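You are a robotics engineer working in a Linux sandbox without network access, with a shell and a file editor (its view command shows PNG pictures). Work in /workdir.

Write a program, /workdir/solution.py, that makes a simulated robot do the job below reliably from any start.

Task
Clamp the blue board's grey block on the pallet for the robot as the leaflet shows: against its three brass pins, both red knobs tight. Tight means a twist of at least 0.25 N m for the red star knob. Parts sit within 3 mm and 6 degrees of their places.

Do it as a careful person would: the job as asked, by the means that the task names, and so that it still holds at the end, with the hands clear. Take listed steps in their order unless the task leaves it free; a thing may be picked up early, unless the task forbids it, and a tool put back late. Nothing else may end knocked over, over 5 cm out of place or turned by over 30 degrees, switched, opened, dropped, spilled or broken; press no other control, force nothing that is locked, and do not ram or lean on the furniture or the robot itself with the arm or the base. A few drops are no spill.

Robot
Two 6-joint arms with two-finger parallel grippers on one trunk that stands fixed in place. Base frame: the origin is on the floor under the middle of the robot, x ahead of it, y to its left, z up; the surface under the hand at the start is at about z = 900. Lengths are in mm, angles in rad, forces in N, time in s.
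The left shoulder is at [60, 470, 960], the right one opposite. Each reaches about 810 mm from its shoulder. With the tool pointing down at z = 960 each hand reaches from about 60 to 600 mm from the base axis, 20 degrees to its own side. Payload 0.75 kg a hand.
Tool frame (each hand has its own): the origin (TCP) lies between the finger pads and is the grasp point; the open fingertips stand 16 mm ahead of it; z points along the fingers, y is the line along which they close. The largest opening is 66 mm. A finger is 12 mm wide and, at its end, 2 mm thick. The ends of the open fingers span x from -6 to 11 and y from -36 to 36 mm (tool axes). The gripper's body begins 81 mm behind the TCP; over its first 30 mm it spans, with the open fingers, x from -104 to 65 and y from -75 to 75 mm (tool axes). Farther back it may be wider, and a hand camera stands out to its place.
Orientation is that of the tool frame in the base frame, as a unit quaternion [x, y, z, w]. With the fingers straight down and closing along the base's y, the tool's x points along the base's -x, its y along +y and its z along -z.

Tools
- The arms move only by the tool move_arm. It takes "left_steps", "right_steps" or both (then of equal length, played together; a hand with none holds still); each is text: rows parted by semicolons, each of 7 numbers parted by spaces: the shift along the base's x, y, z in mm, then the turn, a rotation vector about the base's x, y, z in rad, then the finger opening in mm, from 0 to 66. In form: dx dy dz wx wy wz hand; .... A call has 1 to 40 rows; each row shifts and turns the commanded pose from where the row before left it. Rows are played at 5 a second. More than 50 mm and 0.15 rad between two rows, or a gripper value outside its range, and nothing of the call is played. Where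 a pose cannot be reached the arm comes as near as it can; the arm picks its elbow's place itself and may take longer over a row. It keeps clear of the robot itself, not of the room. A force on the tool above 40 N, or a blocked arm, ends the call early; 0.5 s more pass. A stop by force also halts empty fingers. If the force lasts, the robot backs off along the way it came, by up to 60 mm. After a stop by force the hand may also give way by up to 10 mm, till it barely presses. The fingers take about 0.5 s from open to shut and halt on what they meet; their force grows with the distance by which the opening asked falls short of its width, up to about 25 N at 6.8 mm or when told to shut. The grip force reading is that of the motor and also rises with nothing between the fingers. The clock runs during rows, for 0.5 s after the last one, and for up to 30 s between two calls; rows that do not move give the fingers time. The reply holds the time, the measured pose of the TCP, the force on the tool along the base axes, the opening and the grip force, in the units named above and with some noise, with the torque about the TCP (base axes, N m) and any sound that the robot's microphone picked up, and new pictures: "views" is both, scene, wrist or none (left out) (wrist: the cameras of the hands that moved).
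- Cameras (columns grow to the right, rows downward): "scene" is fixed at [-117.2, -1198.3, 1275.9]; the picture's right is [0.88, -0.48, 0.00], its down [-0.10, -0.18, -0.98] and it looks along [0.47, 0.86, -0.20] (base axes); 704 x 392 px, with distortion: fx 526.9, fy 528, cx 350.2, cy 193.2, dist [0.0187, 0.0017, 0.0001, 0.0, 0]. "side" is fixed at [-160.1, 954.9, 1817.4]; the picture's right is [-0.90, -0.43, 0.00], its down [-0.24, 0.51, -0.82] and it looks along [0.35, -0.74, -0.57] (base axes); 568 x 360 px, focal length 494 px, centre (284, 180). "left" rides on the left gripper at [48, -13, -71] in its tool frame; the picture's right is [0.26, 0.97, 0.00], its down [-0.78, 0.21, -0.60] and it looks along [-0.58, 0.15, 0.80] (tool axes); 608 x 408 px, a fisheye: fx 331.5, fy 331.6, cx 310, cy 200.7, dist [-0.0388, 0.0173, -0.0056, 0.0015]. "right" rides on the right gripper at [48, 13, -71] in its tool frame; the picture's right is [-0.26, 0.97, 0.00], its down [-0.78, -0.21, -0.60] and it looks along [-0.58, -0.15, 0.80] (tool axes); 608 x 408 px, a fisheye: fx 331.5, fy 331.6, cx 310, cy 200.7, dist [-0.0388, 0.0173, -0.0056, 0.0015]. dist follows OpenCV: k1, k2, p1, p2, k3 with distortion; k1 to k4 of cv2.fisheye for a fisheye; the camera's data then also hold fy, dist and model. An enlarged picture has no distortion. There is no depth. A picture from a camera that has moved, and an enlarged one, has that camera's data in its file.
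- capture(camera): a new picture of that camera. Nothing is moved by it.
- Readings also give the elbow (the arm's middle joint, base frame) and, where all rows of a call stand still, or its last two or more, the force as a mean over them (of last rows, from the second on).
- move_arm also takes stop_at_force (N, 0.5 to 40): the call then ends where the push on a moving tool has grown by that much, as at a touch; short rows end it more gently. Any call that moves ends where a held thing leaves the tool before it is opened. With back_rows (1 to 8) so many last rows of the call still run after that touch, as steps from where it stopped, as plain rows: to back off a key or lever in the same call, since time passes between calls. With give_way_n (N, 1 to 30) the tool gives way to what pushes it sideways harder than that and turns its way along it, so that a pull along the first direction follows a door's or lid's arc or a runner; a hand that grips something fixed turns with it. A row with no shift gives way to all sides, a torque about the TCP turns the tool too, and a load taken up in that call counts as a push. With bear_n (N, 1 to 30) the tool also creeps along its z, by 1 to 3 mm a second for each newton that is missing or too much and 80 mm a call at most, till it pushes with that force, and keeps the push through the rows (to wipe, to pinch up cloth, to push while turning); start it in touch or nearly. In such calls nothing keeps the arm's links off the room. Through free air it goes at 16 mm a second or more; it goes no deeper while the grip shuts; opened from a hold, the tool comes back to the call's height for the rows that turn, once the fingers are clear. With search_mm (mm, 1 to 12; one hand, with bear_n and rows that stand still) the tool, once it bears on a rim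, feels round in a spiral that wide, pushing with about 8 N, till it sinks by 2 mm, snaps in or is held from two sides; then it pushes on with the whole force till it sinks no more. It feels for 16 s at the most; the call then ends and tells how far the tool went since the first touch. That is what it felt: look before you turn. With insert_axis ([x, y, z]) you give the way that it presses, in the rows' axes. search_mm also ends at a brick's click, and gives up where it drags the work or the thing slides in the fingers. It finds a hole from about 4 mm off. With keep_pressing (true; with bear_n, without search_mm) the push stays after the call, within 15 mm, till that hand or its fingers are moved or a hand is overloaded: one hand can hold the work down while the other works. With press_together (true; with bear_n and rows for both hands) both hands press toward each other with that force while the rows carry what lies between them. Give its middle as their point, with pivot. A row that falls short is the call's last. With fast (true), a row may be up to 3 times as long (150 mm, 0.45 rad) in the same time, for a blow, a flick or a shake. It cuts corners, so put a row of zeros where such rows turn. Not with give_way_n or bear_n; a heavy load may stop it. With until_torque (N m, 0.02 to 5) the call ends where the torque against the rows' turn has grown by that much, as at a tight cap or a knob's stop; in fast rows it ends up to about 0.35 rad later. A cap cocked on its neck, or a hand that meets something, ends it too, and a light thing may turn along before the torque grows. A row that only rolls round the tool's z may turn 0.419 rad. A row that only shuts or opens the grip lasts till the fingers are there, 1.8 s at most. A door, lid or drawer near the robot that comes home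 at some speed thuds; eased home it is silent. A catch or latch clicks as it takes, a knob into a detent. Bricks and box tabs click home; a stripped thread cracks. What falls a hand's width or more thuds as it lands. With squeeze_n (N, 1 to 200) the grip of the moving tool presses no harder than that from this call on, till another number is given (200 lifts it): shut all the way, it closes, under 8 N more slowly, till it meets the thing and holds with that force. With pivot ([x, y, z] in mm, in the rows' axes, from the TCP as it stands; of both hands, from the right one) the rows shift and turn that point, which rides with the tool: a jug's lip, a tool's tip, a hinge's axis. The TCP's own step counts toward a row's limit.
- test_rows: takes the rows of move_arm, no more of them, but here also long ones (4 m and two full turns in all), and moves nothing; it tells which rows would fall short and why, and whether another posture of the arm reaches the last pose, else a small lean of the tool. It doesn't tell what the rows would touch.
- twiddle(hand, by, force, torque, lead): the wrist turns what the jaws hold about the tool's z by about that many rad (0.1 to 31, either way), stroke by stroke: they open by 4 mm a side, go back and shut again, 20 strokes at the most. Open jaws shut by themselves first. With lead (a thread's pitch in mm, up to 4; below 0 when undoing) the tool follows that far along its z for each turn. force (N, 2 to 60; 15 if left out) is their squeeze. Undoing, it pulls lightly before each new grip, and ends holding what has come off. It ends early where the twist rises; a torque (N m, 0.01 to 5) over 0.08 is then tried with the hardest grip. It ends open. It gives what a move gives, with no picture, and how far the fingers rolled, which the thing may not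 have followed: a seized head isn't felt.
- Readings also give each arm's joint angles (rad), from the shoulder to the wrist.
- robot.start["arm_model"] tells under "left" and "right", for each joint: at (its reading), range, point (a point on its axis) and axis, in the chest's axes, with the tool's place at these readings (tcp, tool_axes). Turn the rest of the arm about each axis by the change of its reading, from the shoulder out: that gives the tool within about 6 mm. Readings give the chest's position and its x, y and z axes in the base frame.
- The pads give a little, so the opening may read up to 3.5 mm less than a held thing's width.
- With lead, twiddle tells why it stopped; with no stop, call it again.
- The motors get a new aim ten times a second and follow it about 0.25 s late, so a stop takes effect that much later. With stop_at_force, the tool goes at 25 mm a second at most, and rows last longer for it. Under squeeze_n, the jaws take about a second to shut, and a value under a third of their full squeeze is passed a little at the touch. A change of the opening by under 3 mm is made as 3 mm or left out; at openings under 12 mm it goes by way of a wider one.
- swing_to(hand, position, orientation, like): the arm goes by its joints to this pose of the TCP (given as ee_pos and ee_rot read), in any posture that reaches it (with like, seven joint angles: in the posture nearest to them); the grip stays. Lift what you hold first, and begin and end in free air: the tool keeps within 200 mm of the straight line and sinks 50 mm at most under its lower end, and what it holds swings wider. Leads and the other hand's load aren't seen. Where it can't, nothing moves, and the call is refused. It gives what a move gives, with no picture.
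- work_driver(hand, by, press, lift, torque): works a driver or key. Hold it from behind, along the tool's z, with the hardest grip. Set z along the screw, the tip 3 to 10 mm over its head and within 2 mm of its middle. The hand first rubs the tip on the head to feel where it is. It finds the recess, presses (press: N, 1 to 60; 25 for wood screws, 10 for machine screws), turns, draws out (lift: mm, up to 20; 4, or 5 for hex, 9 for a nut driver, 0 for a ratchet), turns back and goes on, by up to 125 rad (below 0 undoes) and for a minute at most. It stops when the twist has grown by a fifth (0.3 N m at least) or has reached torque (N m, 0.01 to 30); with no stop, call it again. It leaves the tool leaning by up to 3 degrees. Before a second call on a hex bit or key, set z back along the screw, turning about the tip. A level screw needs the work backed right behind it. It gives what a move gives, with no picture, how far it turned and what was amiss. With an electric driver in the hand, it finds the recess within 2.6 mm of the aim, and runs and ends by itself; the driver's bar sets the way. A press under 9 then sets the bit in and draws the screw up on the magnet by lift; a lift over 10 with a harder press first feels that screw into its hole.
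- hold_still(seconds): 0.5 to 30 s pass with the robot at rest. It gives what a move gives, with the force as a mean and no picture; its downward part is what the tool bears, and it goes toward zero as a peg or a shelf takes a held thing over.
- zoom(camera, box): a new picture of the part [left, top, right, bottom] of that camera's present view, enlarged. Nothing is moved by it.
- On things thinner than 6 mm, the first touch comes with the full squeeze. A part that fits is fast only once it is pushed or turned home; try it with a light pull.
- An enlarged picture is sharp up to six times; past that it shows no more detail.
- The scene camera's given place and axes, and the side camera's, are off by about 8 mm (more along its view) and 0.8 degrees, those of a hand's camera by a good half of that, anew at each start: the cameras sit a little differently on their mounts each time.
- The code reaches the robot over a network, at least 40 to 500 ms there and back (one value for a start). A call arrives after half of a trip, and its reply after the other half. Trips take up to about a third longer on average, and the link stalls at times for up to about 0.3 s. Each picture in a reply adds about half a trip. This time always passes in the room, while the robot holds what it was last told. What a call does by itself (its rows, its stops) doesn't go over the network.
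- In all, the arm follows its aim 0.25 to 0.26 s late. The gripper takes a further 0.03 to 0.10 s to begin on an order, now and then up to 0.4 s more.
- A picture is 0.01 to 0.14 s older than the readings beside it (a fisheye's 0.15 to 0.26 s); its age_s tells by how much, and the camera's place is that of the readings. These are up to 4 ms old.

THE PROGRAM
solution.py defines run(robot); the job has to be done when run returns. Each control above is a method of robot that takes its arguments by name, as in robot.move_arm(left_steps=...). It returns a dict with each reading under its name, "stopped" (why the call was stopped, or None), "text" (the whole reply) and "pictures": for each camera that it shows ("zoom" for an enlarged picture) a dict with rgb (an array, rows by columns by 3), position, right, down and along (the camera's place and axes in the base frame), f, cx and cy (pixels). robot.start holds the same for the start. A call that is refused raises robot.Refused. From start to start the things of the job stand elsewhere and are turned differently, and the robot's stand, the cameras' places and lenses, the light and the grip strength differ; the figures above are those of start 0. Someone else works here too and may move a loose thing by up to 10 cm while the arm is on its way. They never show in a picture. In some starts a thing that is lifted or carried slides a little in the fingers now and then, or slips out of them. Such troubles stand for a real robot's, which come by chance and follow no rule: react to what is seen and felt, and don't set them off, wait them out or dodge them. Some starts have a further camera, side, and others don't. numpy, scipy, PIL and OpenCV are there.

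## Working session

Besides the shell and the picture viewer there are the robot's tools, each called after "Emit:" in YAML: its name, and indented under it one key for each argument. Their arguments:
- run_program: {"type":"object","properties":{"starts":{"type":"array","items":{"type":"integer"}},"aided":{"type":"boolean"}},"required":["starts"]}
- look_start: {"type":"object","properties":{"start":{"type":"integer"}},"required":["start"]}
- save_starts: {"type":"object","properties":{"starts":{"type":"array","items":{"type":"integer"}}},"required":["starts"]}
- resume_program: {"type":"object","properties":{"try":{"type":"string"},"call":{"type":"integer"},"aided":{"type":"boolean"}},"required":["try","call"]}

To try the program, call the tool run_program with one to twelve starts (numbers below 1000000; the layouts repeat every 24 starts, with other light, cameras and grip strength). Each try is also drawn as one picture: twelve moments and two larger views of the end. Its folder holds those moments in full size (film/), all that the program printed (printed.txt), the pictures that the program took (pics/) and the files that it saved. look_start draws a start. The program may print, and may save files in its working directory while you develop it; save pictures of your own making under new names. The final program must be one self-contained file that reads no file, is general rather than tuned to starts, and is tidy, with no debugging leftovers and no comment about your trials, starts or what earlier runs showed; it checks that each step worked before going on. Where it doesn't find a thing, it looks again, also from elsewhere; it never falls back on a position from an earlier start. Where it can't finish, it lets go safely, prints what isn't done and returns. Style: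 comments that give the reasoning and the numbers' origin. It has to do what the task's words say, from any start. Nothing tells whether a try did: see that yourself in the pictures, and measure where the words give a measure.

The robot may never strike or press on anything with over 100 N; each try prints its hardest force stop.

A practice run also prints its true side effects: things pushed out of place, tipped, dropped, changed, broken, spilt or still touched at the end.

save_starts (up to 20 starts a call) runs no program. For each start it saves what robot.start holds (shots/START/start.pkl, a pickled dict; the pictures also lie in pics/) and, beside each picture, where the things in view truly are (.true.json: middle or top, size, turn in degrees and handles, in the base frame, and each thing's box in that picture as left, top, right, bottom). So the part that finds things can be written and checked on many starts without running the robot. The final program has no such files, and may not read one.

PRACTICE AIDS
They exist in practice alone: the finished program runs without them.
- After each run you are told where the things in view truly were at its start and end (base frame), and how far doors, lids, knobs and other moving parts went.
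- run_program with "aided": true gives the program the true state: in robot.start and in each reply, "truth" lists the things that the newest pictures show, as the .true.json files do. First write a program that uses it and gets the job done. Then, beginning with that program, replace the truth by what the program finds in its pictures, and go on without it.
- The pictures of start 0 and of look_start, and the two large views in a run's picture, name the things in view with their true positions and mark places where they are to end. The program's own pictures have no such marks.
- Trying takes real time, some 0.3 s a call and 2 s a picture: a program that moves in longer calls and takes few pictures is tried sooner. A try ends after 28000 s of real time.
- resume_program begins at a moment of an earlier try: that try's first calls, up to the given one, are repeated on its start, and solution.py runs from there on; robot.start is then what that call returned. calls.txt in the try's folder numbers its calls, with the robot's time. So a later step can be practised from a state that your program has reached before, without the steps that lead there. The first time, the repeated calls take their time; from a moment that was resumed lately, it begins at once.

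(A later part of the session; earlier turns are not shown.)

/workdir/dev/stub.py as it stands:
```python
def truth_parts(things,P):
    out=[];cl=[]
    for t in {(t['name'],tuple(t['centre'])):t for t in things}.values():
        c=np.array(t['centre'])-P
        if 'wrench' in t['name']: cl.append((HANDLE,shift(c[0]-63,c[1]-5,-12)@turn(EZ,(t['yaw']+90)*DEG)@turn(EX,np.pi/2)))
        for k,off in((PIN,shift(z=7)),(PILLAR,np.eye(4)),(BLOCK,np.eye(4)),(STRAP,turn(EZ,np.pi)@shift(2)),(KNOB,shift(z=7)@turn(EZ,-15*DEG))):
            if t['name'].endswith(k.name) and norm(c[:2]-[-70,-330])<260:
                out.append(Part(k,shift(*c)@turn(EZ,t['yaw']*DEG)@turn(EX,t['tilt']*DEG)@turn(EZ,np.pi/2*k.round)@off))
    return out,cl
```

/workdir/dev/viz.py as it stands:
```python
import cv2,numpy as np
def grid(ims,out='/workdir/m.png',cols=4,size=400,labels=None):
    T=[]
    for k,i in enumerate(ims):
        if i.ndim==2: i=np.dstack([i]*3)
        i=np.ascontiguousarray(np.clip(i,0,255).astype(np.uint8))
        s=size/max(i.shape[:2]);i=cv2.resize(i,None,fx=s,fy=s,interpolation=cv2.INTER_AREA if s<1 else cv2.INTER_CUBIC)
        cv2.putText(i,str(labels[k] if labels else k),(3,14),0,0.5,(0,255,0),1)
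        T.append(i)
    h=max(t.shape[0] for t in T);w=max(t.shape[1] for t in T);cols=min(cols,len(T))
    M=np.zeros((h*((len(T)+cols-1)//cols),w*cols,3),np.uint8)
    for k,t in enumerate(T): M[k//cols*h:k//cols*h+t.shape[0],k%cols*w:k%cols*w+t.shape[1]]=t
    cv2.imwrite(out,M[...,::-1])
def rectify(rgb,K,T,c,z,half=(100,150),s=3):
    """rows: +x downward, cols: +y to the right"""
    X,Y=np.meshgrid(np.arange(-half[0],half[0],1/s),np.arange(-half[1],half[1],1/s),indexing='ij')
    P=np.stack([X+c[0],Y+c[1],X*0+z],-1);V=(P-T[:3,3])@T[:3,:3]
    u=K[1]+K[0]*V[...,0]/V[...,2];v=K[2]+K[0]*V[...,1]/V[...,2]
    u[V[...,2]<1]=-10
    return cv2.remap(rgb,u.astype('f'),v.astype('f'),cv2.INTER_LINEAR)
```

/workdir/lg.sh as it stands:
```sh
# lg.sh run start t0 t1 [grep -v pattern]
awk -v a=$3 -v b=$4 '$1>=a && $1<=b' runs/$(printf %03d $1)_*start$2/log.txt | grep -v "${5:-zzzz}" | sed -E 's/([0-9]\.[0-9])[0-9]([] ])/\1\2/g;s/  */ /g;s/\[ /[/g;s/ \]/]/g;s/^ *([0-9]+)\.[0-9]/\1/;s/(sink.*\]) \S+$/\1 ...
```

Emit:
run_program:
  starts: [0,1,3,5,9,11]
  aided: true

```text
start 0: the program ran to its end; ended at 1006 s after 463 calls; force stops 1, the hardest at 40 N; side effects: none; picture: runs/015_start0/film.png
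truly, at the start (base frame, mm): brass stop pin middle [320.0, -206.0, 925.0], turned -90.0 degrees; brass stop pin middle [320.0, -256.0, 925.0], turned -90.0 degrees; brass stop pin middle [320.0, -306.0, 925.0], turned -90.0 degrees; small grey block middle [380.0, -256.0, 952.0], turned -90.0 degrees; heel pillar middle [518.0, -238.0, 911.0], turned 90.0 degrees; black clamp strap middle [317.0, -416.0, 933.0], turned -90.0 degrees; heel pillar middle [366.0, -144.0, 943.0], turned 112.0 degrees; black clamp strap middle [377.0, -416.0, 933.0], turned -90.0 degrees; red star knob middle [443.0, -361.0, 935.0], turned -90.0 degrees; red star knob middle [442.0, -441.0, 935.0], turned -90.0 degrees; clamp kit board middle [380.0, -331.0, 913.0], turned -90.0 degrees; red T-handle vice wrench middle [599.0, -301.0, 912.0], turned -85.0 degrees; swarf tin middle [590.0, -420.0, 925.0], turned -90.0 degrees; blue shop rag middle [622.0, 318.0, 901.0], its own corners [[506.0, 427.0, 901.0], [512.0, 209.0, 901.0], [732.0, 214.0, 901.0], [726.0, 432.0, 901.0]], 100% lying open
truly, at the end (base frame, mm): brass stop pin middle [467.0, -173.0, 908.0], turned 87.0 degrees; brass stop pin middle [485.0, -2.0, 929.0], turned -102.0 degrees; brass stop pin middle [460.0, 64.0, 929.0], turned -42.0 degrees; small grey block middle [380.0, -256.0, 952.0], turned -90.0 degrees; heel pillar middle [518.0, -238.0, 911.0], turned 90.0 degrees; black clamp strap middle [317.0, -416.0, 933.0], turned -90.0 degrees; heel pillar middle [366.0, -144.0, 943.0], turned 112.0 degrees; black clamp strap middle [377.0, -416.0, 933.0], turned -90.0 degrees; red star knob middle [443.0, -361.0, 935.0], turned -90.0 degrees; red star knob middle [442.0, -441.0, 935.0], turned -90.0 degrees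; clamp kit board middle [380.0, -331.0, 913.0], turned -90.0 degrees; swarf tin middle [590.0, -420.0, 925.0], turned -90.0 degrees; swarf curl middle [597.0, -420.0, 909.0], turned -87.0 degrees; red T-handle vice wrench middle [599.0, -301.0, 912.0], turned -85.0 degrees; swarf curl middle [610.0, -423.0, 909.0], turned -81.0 degrees; paint brush middle [580.0, -610.0, 908.0], turned -82.0 degrees
truly, parts that move: red plate lock lever turns from 0 (shut) to 60 (open) degrees: 0 at the start, 0 to 0 on the way, 0 at the end; front vice jaw slides from -12 (shut) to 22 (open) mm: 0 at the start, 0 to 0 on the way, 0 at the end
Setback: the right hand met something on its way down.
Setback: the right arm was stopped on its way: stopped in row 6 (right hand): the force on the tool passed its limit at 40 N (the readings are from after the stop); the commanded pose is now the measured one.
Setback: a pin is not in the fingers.
Setback: the right hand met something on its way down.
Setback: the right hand met something on its way down.
Setback: the left arm was stopped on its way: stopped in row 6 (left hand): the held thing left the tool; the commanded pose is now the measured one.
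Setback: a pin is not in the fingers.
Setback: no pin lies so that it can be gripped.
Setback: the pallet and the board were not found.
Setback: no pin lies so that it can be gripped.
Setback: no pin lies so that it can be gripped.
Not done: 1 x pin, 1 x block, 2 x pillar, 2 x strap, 2 x knob.

start 1: the program ran to its end; ended at 1575 s after 523 calls; force stops 1, the hardest at 40 N; side effects: pl pillar1 on the floor; picture: runs/015_start1/film.png
truly, at the start (base frame, mm): brass stop pin middle [279.0, -100.0, 919.0], turned -101.0 degrees; brass stop pin middle [330.0, -135.0, 925.0], turned -90.0 degrees; brass stop pin middle [278.0, -152.0, 919.0], turned -96.0 degrees; small grey block middle [390.0, -135.0, 952.0], turned -90.0 degrees; heel pillar middle [528.0, -111.0, 911.0], turned 89.0 degrees; black clamp strap middle [328.0, -295.0, 933.0], turned -90.0 degrees; heel pillar middle [281.0, -64.0, 943.0], turned -75.0 degrees; black clamp strap middle [388.0, -295.0, 933.0], turned -90.0 degrees; red star knob middle [453.0, -240.0, 935.0], turned -90.0 degrees; red star knob middle [453.0, -320.0, 935.0], turned -90.0 degrees; clamp kit board middle [390.0, -210.0, 913.0], turned -90.0 degrees; steel pallet middle [460.0, 120.0, 955.0], turned -90.0 degrees; red T-handle vice wrench middle [599.0, -201.0, 912.0], turned -85.0 degrees; swarf tin middle [590.0, -320.0, 925.0], turned -90.0 degrees; swarf curl middle [597.0, -320.0, 909.0], turned -87.0 degrees; pallet leaflet middle [705.0, 83.0, 1033.0], turned -88.0 degrees
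truly, at the end (base frame, mm): brass stop pin middle [330.0, -85.0, 925.0], turned -76.0 degrees; brass stop pin middle [485.0, 98.0, 929.0], turned -43.0 degrees; brass stop pin middle [460.0, 164.0, 929.0], turned -140.0 degrees; small grey block middle [390.0, -135.0, 952.0], turned -90.0 degrees; heel pillar middle [528.0, -111.0, 911.0], turned 89.0 degrees; black clamp strap middle [328.0, -295.0, 933.0], turned -90.0 degrees; heel pillar middle [165.0, -368.0, 11.0], turned 110.0 degrees; black clamp strap middle [388.0, -295.0, 933.0], turned -90.0 degrees; red star knob middle [453.0, -240.0, 935.0], turned -90.0 degrees; red star knob middle [453.0, -320.0, 935.0], turned -90.0 degrees; clamp kit board middle [390.0, -210.0, 913.0], turned -90.0 degrees; paint brush middle [580.0, -510.0, 908.0], turned -82.0 degrees; swarf tin middle [590.0, -320.0, 925.0], turned -90.0 degrees; blue shop rag middle [622.0, 418.0, 901.0], its own corners [[506.0, 527.0, 901.0], [512.0, 309.0, 901.0], [732.0, 314.0, 901.0], [726.0, 531.0, 901.0]], 100% lying open; swarf curl middle [610.0, -323.0, 909.0], turned -81.0 degrees
truly, parts that move: front vice jaw slides from -12 (shut) to 22 (open) mm: 0 at the start, 0 to 0 on the way, 0 at the end
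Setback: a pillar is not where it was.
Setback: a pillar is nowhere to be seen.
Setback: a pillar is nowhere to be seen.
Setback: a pillar is nowhere to be seen.
Setback: a pillar is nowhere to be seen.
Setback: a pillar is nowhere to be seen.
Setback: the left arm was stopped on its way: stopped in row 5 (left hand): the force on the tool passed its limit at 40 N (the readings are from after the stop); the commanded pose is now the measured one.
Setback: a pillar is nowhere to be seen.
Setback: a pillar is nowhere to be seen.
Setback: a pillar is nowhere to be seen.
Setback: a pillar is nowhere to be seen.
Not done: 3 x pin, 1 x block, 2 x pillar, 2 x strap, 2 x knob.

start 3: the program ran to its end; ended at 2287 s after 1132 calls; force stops 0; side effects: none; picture: runs/015_start3/film.png
truly, at the start (base frame, mm): brass stop pin middle [330.0, -85.0, 925.0], turned -90.0 degrees; brass stop pin middle [275.0, -139.0, 919.0], turned -179.0 degrees; brass stop pin middle [330.0, -185.0, 925.0], turned -90.0 degrees; small grey block middle [390.0, -135.0, 952.0], turned -90.0 degrees; heel pillar middle [381.0, -17.0, 911.0], turned 179.0 degrees; black clamp strap middle [328.0, -295.0, 933.0], turned -90.0 degrees; heel pillar middle [528.0, -132.0, 911.0], turned 91.0 degrees; black clamp strap middle [388.0, -295.0, 933.0], turned -90.0 degrees; red star knob middle [453.0, -240.0, 935.0], turned -90.0 degrees; red star knob middle [453.0, -320.0, 935.0], turned -90.0 degrees; steel pallet middle [460.0, 120.0, 955.0], turned -90.0 degrees; clamp kit board middle [390.0, -210.0, 913.0], turned -90.0 degrees; red T-handle vice wrench middle [599.0, -201.0, 912.0], turned -85.0 degrees; swarf tin middle [590.0, -320.0, 925.0], turned -90.0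 degrees; pallet leaflet middle [703.0, 81.0, 1033.0], turned -91.0 degrees; paint brush middle [580.0, -510.0, 908.0], turned -82.0 degrees
truly, at the end (base frame, mm): brass stop pin middle [486.0, 97.0, 929.0], turned -134.0 degrees; brass stop pin middle [460.0, 164.0, 929.0], turned 166.0 degrees; brass stop pin middle [486.0, 141.0, 929.0], turned -13.0 degrees; small grey block middle [461.0, 120.0, 956.0], turned -90.0 degrees; heel pillar middle [460.0, 17.0, 956.0], turned -1.0 degrees; black clamp strap middle [460.0, 51.0, 994.0], turned -90.0 degrees; heel pillar middle [460.0, 221.0, 956.0], turned 48.0 degrees; black clamp strap middle [460.0, 188.0, 994.0], turned 90.0 degrees; red star knob middle [460.0, 53.0, 1015.0], turned -128.0 degrees; red star knob middle [453.0, -320.0, 935.0], turned -90.0 degrees; clamp kit board middle [390.0, -210.0, 913.0], turned -90.0 degrees; paint brush middle [580.0, -510.0, 908.0], turned -82.0 degrees; swarf tin middle [590.0, -320.0, 925.0], turned -90.0 degrees; blue shop rag middle [622.0, 418.0, 901.0], its own corners [[506.0, 527.0, 901.0], [512.0, 309.0, 901.0], [732.0, 314.0, 901.0], [726.0, 531.0, 901.0]], 100% lying open; swarf curl middle [610.0, -323.0, 909.0], turned -81.0 degrees
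truly, parts that move: red plate lock lever turns from 0 (shut) to 60 (open) degrees: 0 at the start, 0 to 0 on the way, 0 at the end
Setback: a block is not where it was.
Setback: the board is not where it was.
Setback: no place to look from.
Setback: the pallet is not where it was.
Setback: no place to look from.
Setback: the pallet is not where it was.
Setback: the pallet is not where it was.
Setback: the pallet is not where it was.
Setback: the pallet is not where it was.
Setback: the pallet is not where it was.
Setback: the pallet is not where it was.
Setback: the pallet is not where it was.
Setback: the board is not where it was.
Setback: the pallet is not where it was.
Setback: the pallet is not where it was.
Setback: the pallet is not where it was.
Setback: the pallet is not where it was.
Setback: the pallet is not where it was.
Setback: the pallet is not where it was.
Setback: the pallet is not where it was.
Setback: the pallet and the board were not found.
Setback: the pallet is not where it was.
Setback: the pallet is not where it was.
Setback: the pallet is not where it was.
Setback: the pallet is not where it was.
Not done: 3 x pin, 1 x block, 2 x pillar, 2 x strap, 2 x knob.

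start 5: the program ran to its end; ended at 2077 s after 771 calls; force stops 0; side effects: pl pillar0 on the floor; picture: runs/015_start5/film.png
truly, at the start (base frame, mm): brass stop pin middle [276.0, -102.0, 919.0], turned -100.0 degrees; brass stop pin middle [330.0, -135.0, 925.0], turned -90.0 degrees; brass stop pin middle [330.0, -185.0, 925.0], turned -90.0 degrees; small grey block middle [390.0, -135.0, 952.0], turned -90.0 degrees; heel pillar middle [291.0, -44.0, 943.0], turned -81.0 degrees; black clamp strap middle [328.0, -295.0, 933.0], turned -90.0 degrees; heel pillar middle [457.0, -45.0, 943.0], turned -59.0 degrees; black clamp strap middle [388.0, -295.0, 933.0], turned -90.0 degrees; red star knob middle [453.0, -240.0, 935.0], turned -90.0 degrees; red star knob middle [453.0, -320.0, 935.0], turned -90.0 degrees; clamp kit board middle [390.0, -210.0, 913.0], turned -90.0 degrees; steel pallet middle [460.0, 120.0, 955.0], turned -90.0 degrees; red T-handle vice wrench middle [599.0, -201.0, 912.0], turned -85.0 degrees; swarf tin middle [590.0, -320.0, 925.0], turned -90.0 degrees; pallet leaflet middle [685.0, 87.0, 1033.0], turned -92.0 degrees
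truly, at the end (base frame, mm): brass stop pin middle [486.0, 142.0, 929.0], turned -117.0 degrees; brass stop pin middle [460.0, 164.0, 929.0], turned -143.0 degrees; brass stop pin middle [486.0, 98.0, 929.0], turned 10.0 degrees; small grey block middle [460.0, 120.0, 956.0], turned 90.0 degrees; heel pillar middle [377.0, -214.0, 11.0], turned 132.0 degrees; black clamp strap middle [328.0, -295.0, 933.0], turned -90.0 degrees; heel pillar middle [457.0, -45.0, 943.0], turned -59.0 degrees; black clamp strap middle [388.0, -295.0, 933.0], turned -90.0 degrees; red star knob middle [453.0, -240.0, 935.0], turned -90.0 degrees; red star knob middle [453.0, -320.0, 935.0], turned -90.0 degrees; clamp kit board middle [390.0, -210.0, 913.0], turned -90.0 degrees; paint brush middle [580.0, -510.0, 908.0], turned -82.0 degrees; swarf tin middle [590.0, -320.0, 925.0], turned -90.0 degrees; blue shop rag middle [622.0, 418.0, 901.0], its own corners [[506.0, 527.0, 901.0], [512.0, 309.0, 901.0], [732.0, 314.0, 901.0], [726.0, 532.0, 901.0]], 100% lying open
truly, parts that move: front vice jaw slides from -12 (shut) to 22 (open) mm: 0 at the start, 0 to 0 on the way, 0 at the end
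Setback: the board is not where it was.
Setback: a block is not where it was.
Setback: a pillar is not where it was.
Setback: a pillar is nowhere to be seen.
Setback: a pillar is nowhere to be seen.
Setback: a pillar is nowhere to be seen.
Setback: a pillar is nowhere to be seen.
Setback: a pillar is nowhere to be seen.
Setback: a pillar is nowhere to be seen.
Setback: the board is not where it was.
Setback: a pillar is nowhere to be seen.
Setback: a pillar is nowhere to be seen.
Setback: a pillar is nowhere to be seen.
Setback: a pillar is nowhere to be seen.
Not done: 3 x pin, 1 x block, 2 x pillar, 2 x strap, 2 x knob.

start 9: the program ran to its end; ended at 359 s after 150 calls; force stops 0; side effects: none; picture: runs/015_start9/film.png
truly, at the start (base frame, mm): brass stop pin middle [386.0, -55.0, 919.0], turned 115.0 degrees; brass stop pin middle [442.0, -245.0, 925.0], turned -91.0 degrees; brass stop pin middle [382.0, -301.0, 919.0], turned 51.0 degrees; small grey block middle [502.0, -246.0, 952.0], turned -91.0 degrees; heel pillar middle [428.0, -126.0, 911.0], turned 179.0 degrees; black clamp strap middle [438.0, -405.0, 933.0], turned -91.0 degrees; heel pillar middle [562.0, -261.0, 952.0], turned -91.0 degrees; black clamp strap middle [498.0, -405.0, 933.0], turned -91.0 degrees; red star knob middle [564.0, -351.0, 935.0], turned -91.0 degrees; red star knob middle [563.0, -431.0, 935.0], turned -91.0 degrees; clamp kit board middle [501.0, -321.0, 913.0], turned -91.0 degrees
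truly, at the end (base frame, mm): brass stop pin middle [560.0, 64.0, 929.0], turned 34.0 degrees; brass stop pin middle [586.0, -2.0, 929.0], turned 31.0 degrees; brass stop pin middle [382.0, -301.0, 919.0], turned 51.0 degrees; small grey block middle [502.0, -246.0, 952.0], turned -91.0 degrees; heel pillar middle [428.0, -126.0, 911.0], turned 179.0 degrees; black clamp strap middle [438.0, -405.0, 933.0], turned -91.0 degrees; heel pillar middle [562.0, -261.0, 952.0], turned -91.0 degrees; black clamp strap middle [498.0, -405.0, 933.0], turned -91.0 degrees; red star knob middle [564.0, -351.0, 935.0], turned -91.0 degrees; red star knob middle [563.0, -431.0, 935.0], turned -91.0 degrees; clamp kit board middle [501.0, -321.0, 913.0], turned -91.0 degrees
truly, parts that move: front vice jaw slides from -12 (shut) to 22 (open) mm: 0 at the start, 0 to 0 on the way, 0 at the end
Setback: no pin lies so that it can be gripped.
Setback: no pin lies so that it can be gripped.
Setback: no pin lies so that it can be gripped.
Setback: no pin lies so that it can be gripped.
Setback: no pin lies so that it can be gripped.
Setback: no pin lies so that it can be gripped.
Setback: no pin lies so that it can be gripped.
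Not done: 1 x pin, 1 x block, 2 x pillar, 2 x strap, 2 x knob.

start 11: the program ran to its end; ended at 1932 s after 1277 calls; force stops 0; side effects: none; picture: runs/015_start11/film.png
truly, at the start (base frame, mm): brass stop pin middle [286.0, -109.0, 919.0], turned -173.0 degrees; brass stop pin middle [330.0, -185.0, 925.0], turned -90.0 degrees; brass stop pin middle [330.0, -235.0, 925.0], turned -90.0 degrees; small grey block middle [390.0, -185.0, 952.0], turned -90.0 degrees; heel pillar middle [477.0, -72.0, 926.0], turned 160.0 degrees; black clamp strap middle [328.0, -345.0, 933.0], turned -90.0 degrees; heel pillar middle [504.0, -373.0, 943.0], turned 177.0 degrees; black clamp strap middle [388.0, -345.0, 933.0], turned -90.0 degrees; red star knob middle [453.0, -290.0, 935.0], turned -90.0 degrees; red star knob middle [453.0, -370.0, 935.0], turned -90.0 degrees; clamp kit board middle [390.0, -260.0, 913.0], turned -90.0 degrees; red T-handle vice wrench middle [599.0, -251.0, 912.0], turned -85.0 degrees; swarf tin middle [590.0, -370.0, 925.0], turned -90.0 degrees; swarf curl middle [597.0, -370.0, 909.0], turned -87.0 degrees; blue shop rag middle [622.0, 368.0, 901.0], its own corners [[506.0, 477.0, 901.0], [512.0, 259.0, 901.0], [732.0, 264.0, 901.0], [726.0, 481.0, 901.0]], 100% lying open; steel pallet middle [460.0, 70.0, 955.0], turned -90.0 degrees
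truly, at the end (base frame, mm): brass stop pin middle [461.0, 114.0, 929.0], turned 146.0 degrees; brass stop pin middle [486.0, 47.0, 929.0], turned -57.0 degrees; brass stop pin middle [486.0, 91.0, 929.0], turned -108.0 degrees; small grey block middle [461.0, 70.0, 956.0], turned -90.0 degrees; heel pillar middle [461.0, 171.0, 956.0], turned 17.0 degrees; black clamp strap middle [460.0, 138.0, 994.0], turned 90.0 degrees; heel pillar middle [460.0, -33.0, 956.0], turned 63.0 degrees; black clamp strap middle [460.0, 1.0, 994.0], turned -90.0 degrees; red star knob middle [460.0, 3.0, 1015.0], turned -115.0 degrees; red star knob middle [461.0, 135.0, 1015.0], turned 38.0 degrees; clamp kit board middle [390.0, -260.0, 913.0], turned -90.0 degrees; paint brush middle [580.0, -560.0, 908.0], turned -82.0 degrees; swarf tin middle [590.0, -370.0, 925.0], turned -90.0 degrees; swarf curl middle [597.0, -370.0, 909.0], turned -87.0 degrees; swarf curl middle [610.0, -373.0, 909.0], turned -81.0 degrees; blue shop rag middle [622.0, 368.0, 901.0], its own corners [[506.0, 477.0, 901.0], [512.0, 259.0, 901.0], [732.0, 264.0, 901.0], [726.0, 481.0, 901.0]], 100% lying open
truly, parts that move: front vice jaw slides from -12 (shut) to 22 (open) mm: 0 at the start, 0 to 0 on the way, 0 at the end
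Setback: a pin is not in the fingers.
Setback: a pillar is not where it was.
Setback: a strap is not in the fingers.
The block is clamped.
```

```bash
cd /workdir; export OMP_NUM_THREADS=1 OPENBLAS_NUM_THREADS=1; cat a23.py; python3 a23.py 15 1 5 0 3; ls runs/015_start1
```

```text
# list true moves of parts not explained by holding
from dev.dims import *
for s in map(int,sys.argv[2:]):
    L=load(sys.argv[1],s);last={};out=[]
    for l in L:
        if l['tag']=='truth':
            for t in l['things']:
                k=t.get('id') or t['name']
                p=np.array(t['centre']);ps=last.setdefault(k,[])
                if ps and min(norm(p-q) for q in ps)>2.5 and l['t']>150: out.append(f"{l['t']:.0f}:{k.split()[-1]}{p.round().astype(int).tolist()}t{t['tilt']}")
                if not ps or min(norm(p-q) for q in ps)>2.5: ps.append(p)
    print(s,*out)
1 152:pin[460, 164, 929]t0 180:pin[486, 99, 962]t3 198:pin[485, 98, 929]t0 218:pin[329, -84, 960]t0 238:pin[330, -85, 925]t0 248:pillar[281, -73, 943]t12 252:pillar[147, -212, 39]t123 255:pillar[165, -368, 11]t90
5 285:pin[463, 171, 967]t2 332:pin[462, 164, 970]t20 338:pin[484, 141, 959]t1 362:pin[485, 142, 929]t0 372:block[400, -194, 952]t0 382:block[409, -182, 952]t0 396:pillar[387, -226, 11]t90 409:pin[464, 166, 976]t1 409:pillar[377, -214, 11]t90 429:pin[460, 164, 929]t0 443:block[441, -170, 952]t0 465:pin[483, 98, 962]t2 485:pin[485, 98, 929]t0 542:block[338, 16, 974]t0 556:block[334, 19, 932]t0 580:block[464, 121, 1001]t0 597:block[460, 120, 956]t0
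0 265:pin[463, 63, 959]t2 292:pin[460, 64, 929]t0 314:pin[490, -2, 958]t5 344:pin[485, -2, 929]t0 377:pin[457, -83, 955]t5 432:pin[459, -78, 960]t11 436:pin[462, -80, 952]t0 459:pin[459, -83, 935]t0 485:pin[426, -217, 944]t2 512:pin[440, -211, 925]t0 535:pin[461, -86, 965]t4 561:pin[459, -82, 929]t0 596:pin[467, -173, 908]t90
3 162:pin[463, 167, 971]t2 181:pin[460, 164, 929]t0 204:pin[332, -84, 960]t0 250:pin[487, 140, 975]t2 269:pin[485, 142, 929]t0 293:block[333, 18, 970]t1 308:block[335, 18, 932]t0 318:block[315, 115, 932]t0 373:block[463, 119, 1006]t2 393:block[461, 121, 956]t0 420:pillar[461, 16, 989]t179 437:pillar[460, 18, 956]t180 457:pillar[333, -83, 993]t179 476:pillar[330, -85, 952]t180 510:pillar[464, 221, 994]t177 527:pillar[460, 222, 956]t180 553:strap[458, 53, 1026]t1 576:strap[460, 51, 994]t0 602:strap[336, 42, 930]t2 625:strap[338, 40, 906]t0 651:strap[461, 191, 1043]t1 667:strap[459, 188, 994]t0 699:knob[459, 53, 1049]t0 719:knob[460, 54, 1024]t0 799:knob[460, 54, 1021]t0 882:knob[460, 54, 1018]t0 965:knob[460, 53, 1015]t0
calls.txt
film
film.png
log.txt
pics
printed.txt
solution.py
trace.pkl
```

View /workdir/runs/015_start1/film.png

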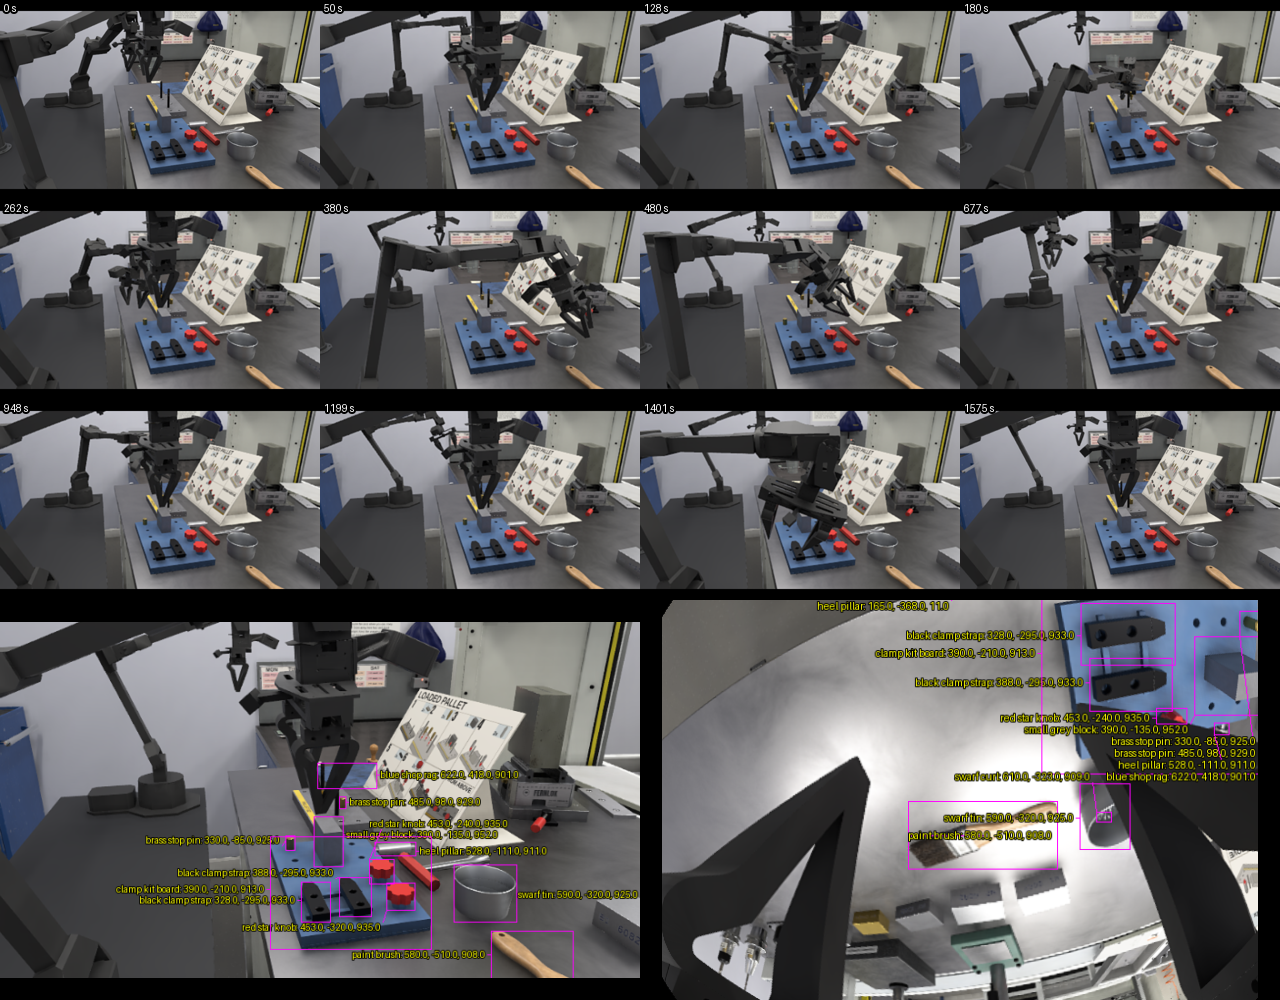

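```bash
cd /workdir; ./lg.sh 15 1 198 262; cat a19.py; cat dev/dims.py
```

```text
198 reg 20 pallet False 115 0.6 [-0.1 -0.4 0.2 -0.0 0.0 0.0]
198 refit [20] pin 43 0.4 [-0.2 -0.7 0.2 0.3 -0.5 0.]
198 plan pin [-181.1 -220.6 2.0] -> [-130.7 -204.9 7.8] None cost 8.3 10
198 MOVE pin right 0.5 28.00
206 reg 21 board False 184 0.9 [-0.0 0.8 0.2 0.3 0.1 -0.0]
206 refit [21] pin 101 0.5 [-0.7 0.2 -0.2 -0.1 -0.2 -0.]
207 s 0.0 [1.7 1.7 53.9 0.2 -0.7 0.2] -2.2 [3.1 4.9 0.8]
208 s 22.0 [-1.3 1.0 34.7 0.2 -0.1 0.1] 1.0 [0.1 0.7 1.4]
209 s 22.0 [-0.4 -0.5 13.0 0.0 0.1 0.0] 1.5 [0.3 -0.1 1.6]
209 s 8.4 [-0.2 0.0 4.2 -0.0 0.0 -0.0] 1.4 [0.6 1.1 2.]
210 s 2.7 [0.3 0.3 2.4 0.2 -0.2 0.0] 1.0 [1.4 1.2 1.8]
211 s 1.6 [-0.3 -0.4 0.2 0.2 -0.0 0.0] 1.9 [1. 3.3 3.3]
212 shut 14.6 3.6 25.60
215 lifted 14.6 [0.4 0.4 28.] -2.57
218 reg 22 board False 79 1.0 [-0.5 0.1 0.2 0.0 -0.0 0.0]
218 load 23 pin 110 0.4 0.4 [0.0 0.1 -1.4 0.1 -0.5 0.0]
220 s 11.4 [1.8 3.6 12.8 0.8 -0.8 0.2] 0.0 [2.3 2.3 1.5]
221 s 0.0 [1.1 0.9 11.3 0.4 -0.4 0.1] 0.3 [-0.1 0.1 0.4]
221 s 7.3 [0.1 -0.3 5.2 0.3 -0.3 0.1] -1.3 [1.4 3.6 0.3]
222 s 3.4 [0.3 0.5 3.1 0.5 -0.4 0.1] -0.0 [1.6 2.3 1.2]
223 s 2.0 [-0.0 -0.3 0.6 0.5 -0.2 0.0] 0.9 [0.6 2.2 1.9]
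224 s 3.0 [-0.1 -0.4 15.6 0.6 -0.2 0.0] -0.1 [1.6 2.3 1.]
225 s 3.0 [0.2 -0.2 12.8 0.8 -0.4 0.0] 0.4 [1.1 2.4 1.5]
226 s 3.0 [0.1 -0.2 10. 0.8 -0.5 -0.0] -0.1 [1.8 2.4 1.1]
226 s 3.0 [-0.0 -0.2 7.1 1.1 -0.5 -0.0] -0.6 [0.9 1.9 0.2]
227 s 3.0 [0.2 -0.4 4.2 1.0 -0.6 -0.0] -1.2 [1.9 1.8 -0.2]
228 s 3.0 [-0. -0.5 1.5 1.2 -0.7 0.0] -0.0 [1.4 1.8 0.8]
229 s 3.0 [0.2 -0.2 1.3 1.5 -0.9 -0.1] 9.2 [0.1 1. 9.6]
230 bear 5 [0.4 0.0 1.4 2. -1.3 -0.4] 8.4 [2.8 4.4 10.5]
232 eased [0.4 0.0 1.4 2.1 -1.4 -0.6] 5.5 [2.6 1.7 6.7]
232 put pin [0.4 0.0 1.4 2.1 -1.4 -0.6]
237 reg 24 board False 147 0.9 [-0.3 -0.0 -0.2 0. -0.1 -0.1]
237 refit [24] pin 101 0.6 [0.5 -0.6 -0.3 0.0 0.0 0.]
237 plan pin [-130.2 -205.5 7.4] -> [25.4 22. 12.] 1 cost 4.9 2
237 MOVE pin left 29.9 28.00
248 reg 25 board False 88 0.9 [0.2 0.7 -0.8 0.3 0.0 0.]
248 refit [25] pin 99 0.7 [-0.1 -0.5 0.1 -0.6 -0.0 0.]
248 DOUBT 25 pillar [-178.9 -184.3 18.8] 120 0.03
251 reg 26 board False 132 0.8 [-0.1 0.8 1.0 0.0 0.2 0.0]
255 refit [26, 27] pillar 348 0.0 [1.4 2.6 -0.1 -0.0 -0.0 -0.]
255 SETBACK a pillar is not where it was
from dev.dims import *
def at(run,s,t):
    L=load(run,s);S=Job(FR(L[0]['start']))
    lk=[l for l in L if l['tag']=='look' and l['t']<=t][-1]
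    S.calibration.state,S.calibration.cov=lk['state'],lk['cov']
    S.fixtures={PALLET:lambda _:np.eye(4),BOARD:S.calibration.board};S.clutter=[(BEHIND,np.eye(4))]
    return L,S,lk
if __name__=='__main__':
  for s,t in eval(sys.argv[2]):
    L,S,lk=at(sys.argv[1],s,t)
    for l in [l for l in L if l['tag']=='play' and l['t']<=t+.05][-3:]:
        a=S.arms[l['arm']=='right'];T=a.tool_at(l['q'])
        st=apply(inv(T),np.array([[0,66,85.],[0,-66,85]]));h=hand_shape(l['width'])
        print(s,l['t'],l['arm'],l['load'],'w',l['width'],'tcp',T[:3,3],'z',T[:3,2],'studs',st.round(),h.distance(st),l['force'])
import sys;sys.path[:0]=['/workdir','/workdir/dev']
from lib import *
from viz import grid
np.set_printoptions(linewidth=220,suppress=True,precision=2)
def campose(c):
    u,_,vt=np.linalg.svd(np.array([c['right'],c['down'],c['along']]).T)
    return pose(u@vt,c['position'])
def draw(v,items,others=(),im=None,crop=False):
    im=v.rgb.copy() if im is None else im;U=[]
    for shape,T in items:
        E=v.edges(shape,T,others)
        if not len(E): continue
        u,n,J=v.project(E,T);o,w=v.match(u,n,E[:,9:],np.full(len(E),3));U.append(u)
        for p,g in zip(u,(w>.3)&(np.abs(o)<1.2)):
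            cv2.circle(im,tuple(np.round(p*4).astype(int).tolist()),4,(0,255,0) if g else (255,0,255),-1,shift=2)
    if crop and U:
        u=np.vstack(U);c=(u.min(0)+u.max(0))/2;h=int(np.ptp(u,axis=0).max()/2+25)
        im=cv2.getRectSubPix(im,(2*h,2*h),tuple(np.round(c)+.5))
    return im
def refine(make,D,cases,reps=4,sig=2,reach=(6,4,3,3,3,3,3,3)):
    """cases: list of dict(T, prior, views, arg)"""
    keys=list(D);D=dict(D)
    for rep in range(reps):
        A=np.eye(len(keys))/sig**2;b=np.zeros(len(keys));cache={};sup=[]
        for c in cases:
            rows=[]
            for v,arg in zip(c['views'],c.get('args') or [None]*len(c['views'])):
                if arg not in cache: cache[arg]=[make(type('o',(),d),arg) for d in [D]+[{**D,k:D[k]+1e-4} for k in keys]]
                S=cache[arg];T=c['T'];Es=[v.edges(s,T,c.get('others',())) for s in S]
                if len(set(map(len,Es)))>1 or not len(Es[0]): continue
                u,n,J=v.project(Es[0],T);o,w=v.match(u,n,Es[0][:,9:],np.full(len(u),reach[rep]))
                Jd=np.array([((v.pixels(apply(T,e[:,:3]))-u)*n).sum(1)/1e-4 for e in Es[1:]]).T
                rows.append((J,Jd,o,w))
            c['lin']=None
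            if not rows: continue
            J,Jd,o,w=(np.concatenate(x) for x in zip(*rows));sup.append(np.mean(w*(np.abs(o)<1.2)));w=w/(1+(o/(.4*reach[rep]))**2)**2
            W=np.linalg.inv(c['prior']);c.setdefault('T0',c['T'])
            Hc=np.linalg.inv(J.T@(J*w[:,None])+W);B=J.T@(Jd*w[:,None]);gc=J.T@(w*o)-W@gap(c['T0'],c['T'])
            A+=Jd.T@(Jd*w[:,None])-B.T@Hc@B;b+=Jd.T@(w*o)-B.T@Hc@gc;c['lin']=Hc,B,gc
        dx=np.linalg.solve(A,b);D={k:D[k]+dx[i] for i,k in enumerate(keys)}
        for c in cases:
            if c['lin']: Hc,B,gc=c['lin'];c['T']=nudge(c['T'],Hc@(gc-B@dx))
    print(round(np.mean(sup),2),{k:round(float(x),2) for k,x in D.items()})
    return D
import glob,json,os
def load(run,s):
    L=[]
    with open(glob.glob(f'/workdir/runs/{int(run):03d}_*start{s}/trace.pkl')[0],'rb') as f:
        while True:
            try: L.append(pickle.load(f))
            except Exception: return L
class FR:
    def __init__(s,st): s.start=st
def feed(S,l):
    a=S.arms[l['arm']=='right'];a.read=a.forward(l['q']);a.width=l['width'];a.picture=lambda *w:l['pic'];return a
exec(open('/workdir/dev/stub.py').read())
PP={0:(460,20),1:(460,120),2:(510,170),3:(460,120),4:(460,220),5:(460,120),6:(460,320),7:(510,270),8:(460,220),9:(560,20),10:(510,270),11:(460,70)}
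def surveyed(s,run=None):
    L=load(run or (9 if s in(0,4) else 12),s);S=Job(FR(L[0]['start']))
    S.fixtures={PALLET:lambda _:np.eye(4),BOARD:S.calibration.board};S.clutter=[(BEHIND,np.eye(4))]
    sv=[l for l in L if l['tag']=='survey']
    if sv: ns=sv[0]['n'];sv=sv[0]
    elif run and run>12:
        t=float([l for l in open(glob.glob(f'/workdir/runs/{run:03d}_*start{s}/log.txt')[0]) if 'SURVEY' in l][0].split()[0])
        lk=[l for l in L if l['tag']=='look' and l['t']<=t+.05];ns=[l['n'] for l in lk[-10:]];sv=[l for l in L if l['tag']=='look' and l['t']>t+.05][0]
    else:
        n=[l for l in L if l['tag']=='fit'][0]['n'];ns=range(n-9,n+1);sv=[l for l in L if l['tag']=='look' and l['n']==n+1][0]
    S.calibration.state,S.calibration.cov=sv['state'],sv['cov'];V=[]
    for l in L:
        if l['tag']=='view' and l['n'] in ns: V.append(S.view(feed(S,l)));V[-1].number=l['n']
    tr=[]
    if s%24<12:
        th=[t for f in glob.glob(f'/workdir/shots/{s%24}/pics/*.true.json') for t in json.load(open(f))['things']]
        tr=truth_parts(th,np.r_[PP[s%24],924])[0]
    return S,V,tr
```

```bash
cd /workdir; ./lg.sh 15 5 100 400 "sink\|reg "; grep -n "SETBACK" runs/015_start5/log.txt | head -3
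```

```text
191 fingers right 395 0.9 [0.9 0.8 0.7 0.3 0.1 0.0] [0.8 1. 1.7]
224 fingers left 380 0.9 [-0.0 0.0 0.1 0.1 0.0 -0.0] [0.5 0.4 1.1]
224 SURVEY pallet 3134 0.55
224 SURVEY board 2294 0.51
224 search knob 4930 10 0.44@[-7. -442. 20.] 0.43@[-7. -360. 19.] 0.20@[-8. -442. 20.] 0.19@[-8. -360. 19.]
224 search strap 4930 10 0.58@[-72. -414. 10.] 0.58@[-72. -414. 10.] 0.57@[-132. -414. 10.] 0.57@[-132. -414. 10.]
224 search block 4930 10 0.71@[-70. -257. 29.] 0.71@[-70. -256. 29.] 0.38@[-70. -258. 26.] 0.23@[-51. -275. 29.]
224 search handle 6443 10 0.68@[74. -328. -10.] 0.67@[74. -328. -9.] 0.66@[74. -327. -9.] 0.49@[76. -343. -9.]
224 search tin 6443 10 0.62@[131. -442. 1.] 0.16@[-236. -370. 22.] 0.15@[-239. -67. 17.] 0.15@[123. -436. 17.]
224 search pin 14764 10 0.57@[-130. -307. 9.] 0.53@[-130. -257. 9.] 0.53@[-184. -224. 3.] 0.34@[-131. -307. 8.]
224 search pillar 14764 10 0.57@[-169. -165. 19.] 0.56@[-169. -165. 19.] 0.55@[-169. -165. 20.] 0.52@[-4. -165. 20.]
224 plan pin [-130.1 -306.5 9.4] -> [25.4 -22. 12.] 2 cost 6.8 13
224 plan pin [-130.1 -256.8 9.3] -> [0. 44.4 12.] 0 cost 6.3 13
224 plan pin [-184.4 -224.1 3.0] -> [0. 44.4 12.] 0 cost 4.6 4
224 MOVE pin left 29.8 28.00
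260 refit [37] pin 97 0.6 [-0.6 1.1 0.3 -0.1 -0.1 0.]
267 shut 14.6 -0.1 31.50
269 lifted 14.6 [-1.7 -0.9 30.4] -3.45
284 load 39 pin 87 0.4 0.5 [-0.0 0.0 -0.4 0.1 0.1 -0.]
294 bear 5 [-0.3 0.8 8.0 0.7 -1.6 -0.4] -0.6 [2.5 -3.2 0.7]
295 bear 8 [0.1 3.4 5.4 2.2 -2.7 -1.7] 3.5 [3.8 -4.5 5.6]
297 bear 8 [0.3 3.9 3.9 3.2 -3.6 -2.8] 3.2 [3.5 -5.8 5.4]
298 bear 8 [0.5 4.1 3.6 4.1 -4.7 -4.0] 5.9 [2.7 -5.5 7.8]
299 eased [0.6 3.9 3.4 4.1 -4.9 -4.3] -1.5 [2. -1.6 -0.6]
299 PECK [0.6 3.9 3.4]
309 bear 5 [0.9 0.4 13. -0.4 -2.3 0.3] 7.8 [-0.3 -0.6 7.8]
310 bear 8 [-0.6 5.4 7.1 1.5 -3.0 -1.0] 3.6 [1.4 -4.1 4.8]
311 bear 8 [-0.6 6.2 6.1 2.4 -3.8 -1.9] 6.3 [3.9 -5.5 8.6]
313 eased [-0.5 6.1 6.0 2.4 -4.0 -2.0] 0.1 [2.1 -2.3 1.2]
313 PECK [0.4 5.1 6.0]
321 bear 5 [0.7 4.6 9.1 0.5 -1.8 0.4] 0.9 [3.3 -4.1 2.7]
322 bear 8 [1.0 6.5 7.1 2.1 -2.9 -0.3] 5.9 [2.5 -4.9 7.6]
323 bear 8 [1.2 7.1 6.9 3.1 -3.6 -1.0] 6.7 [2.3 -5.3 8.5]
325 eased [1.1 7.0 6.9 3.2 -3.5 -0.8] -1.0 [0.2 -0.4 -0.9]
325 PECK [0.1 8.0 6.9]
332 load 41 pin 93 0.2 0.5 [0.4 0. -0.3 0.4 19.4 0.0]
337 load 43 pin 93 0.3 0.3 [0.0 -0.0 -0. -0.1 0.2 -0.0]
356 bear 5 [-0.0 0.1 -0.5 -0.1 -0.3 0.1] -0.2 [1.2 -1.5 0.4]
358 eased [-0.3 0.1 1.3 -0. -0.2 0.4] -1.8 [-1.5 0.8 -2.5]
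358 put pin [-0.3 0.1 1.3 -0. -0.2 0.4]
362 refit [44] pin 100 0.5 [-0.0 0.1 -0.4 -0.4 0.2 0.]
362 plan pin [-130.1 -306.5 9.4] -> [25.4 -22. 12.] 2 cost 6.8 11
362 plan pin [-130.1 -256.8 9.3] -> [0. 44.4 12.] 0 cost 6.3 11
362 MOVE pin left 37.7 28.00
372 refit [45] pin 91 0.7 [1.2 0.2 -0.0 -0.5 -0.5 -0.]
372 DOUBT 45 knob [-7.4 -360.4 18.5] 82 0.00
372 DOUBT 45 block [-70.3 -256.5 29.1] 96 0.03
386 refit [46, 47] knob 143 0.7 [1.7 0.3 -0.3 0.4 -0.4 0.0]
395 refit [48] pin 86 0.6 [-0.5 0.5 -0.8 -0.2 -0.5 0.]
395 DOUBT 48 knob [-5.6 -360.1 18.2] 105 0.04
18:  81.4 SETBACK the board is not where it was
230: 501.7 SETBACK a block is not where it was
298: 609.8 SETBACK a pillar is not where it was
```

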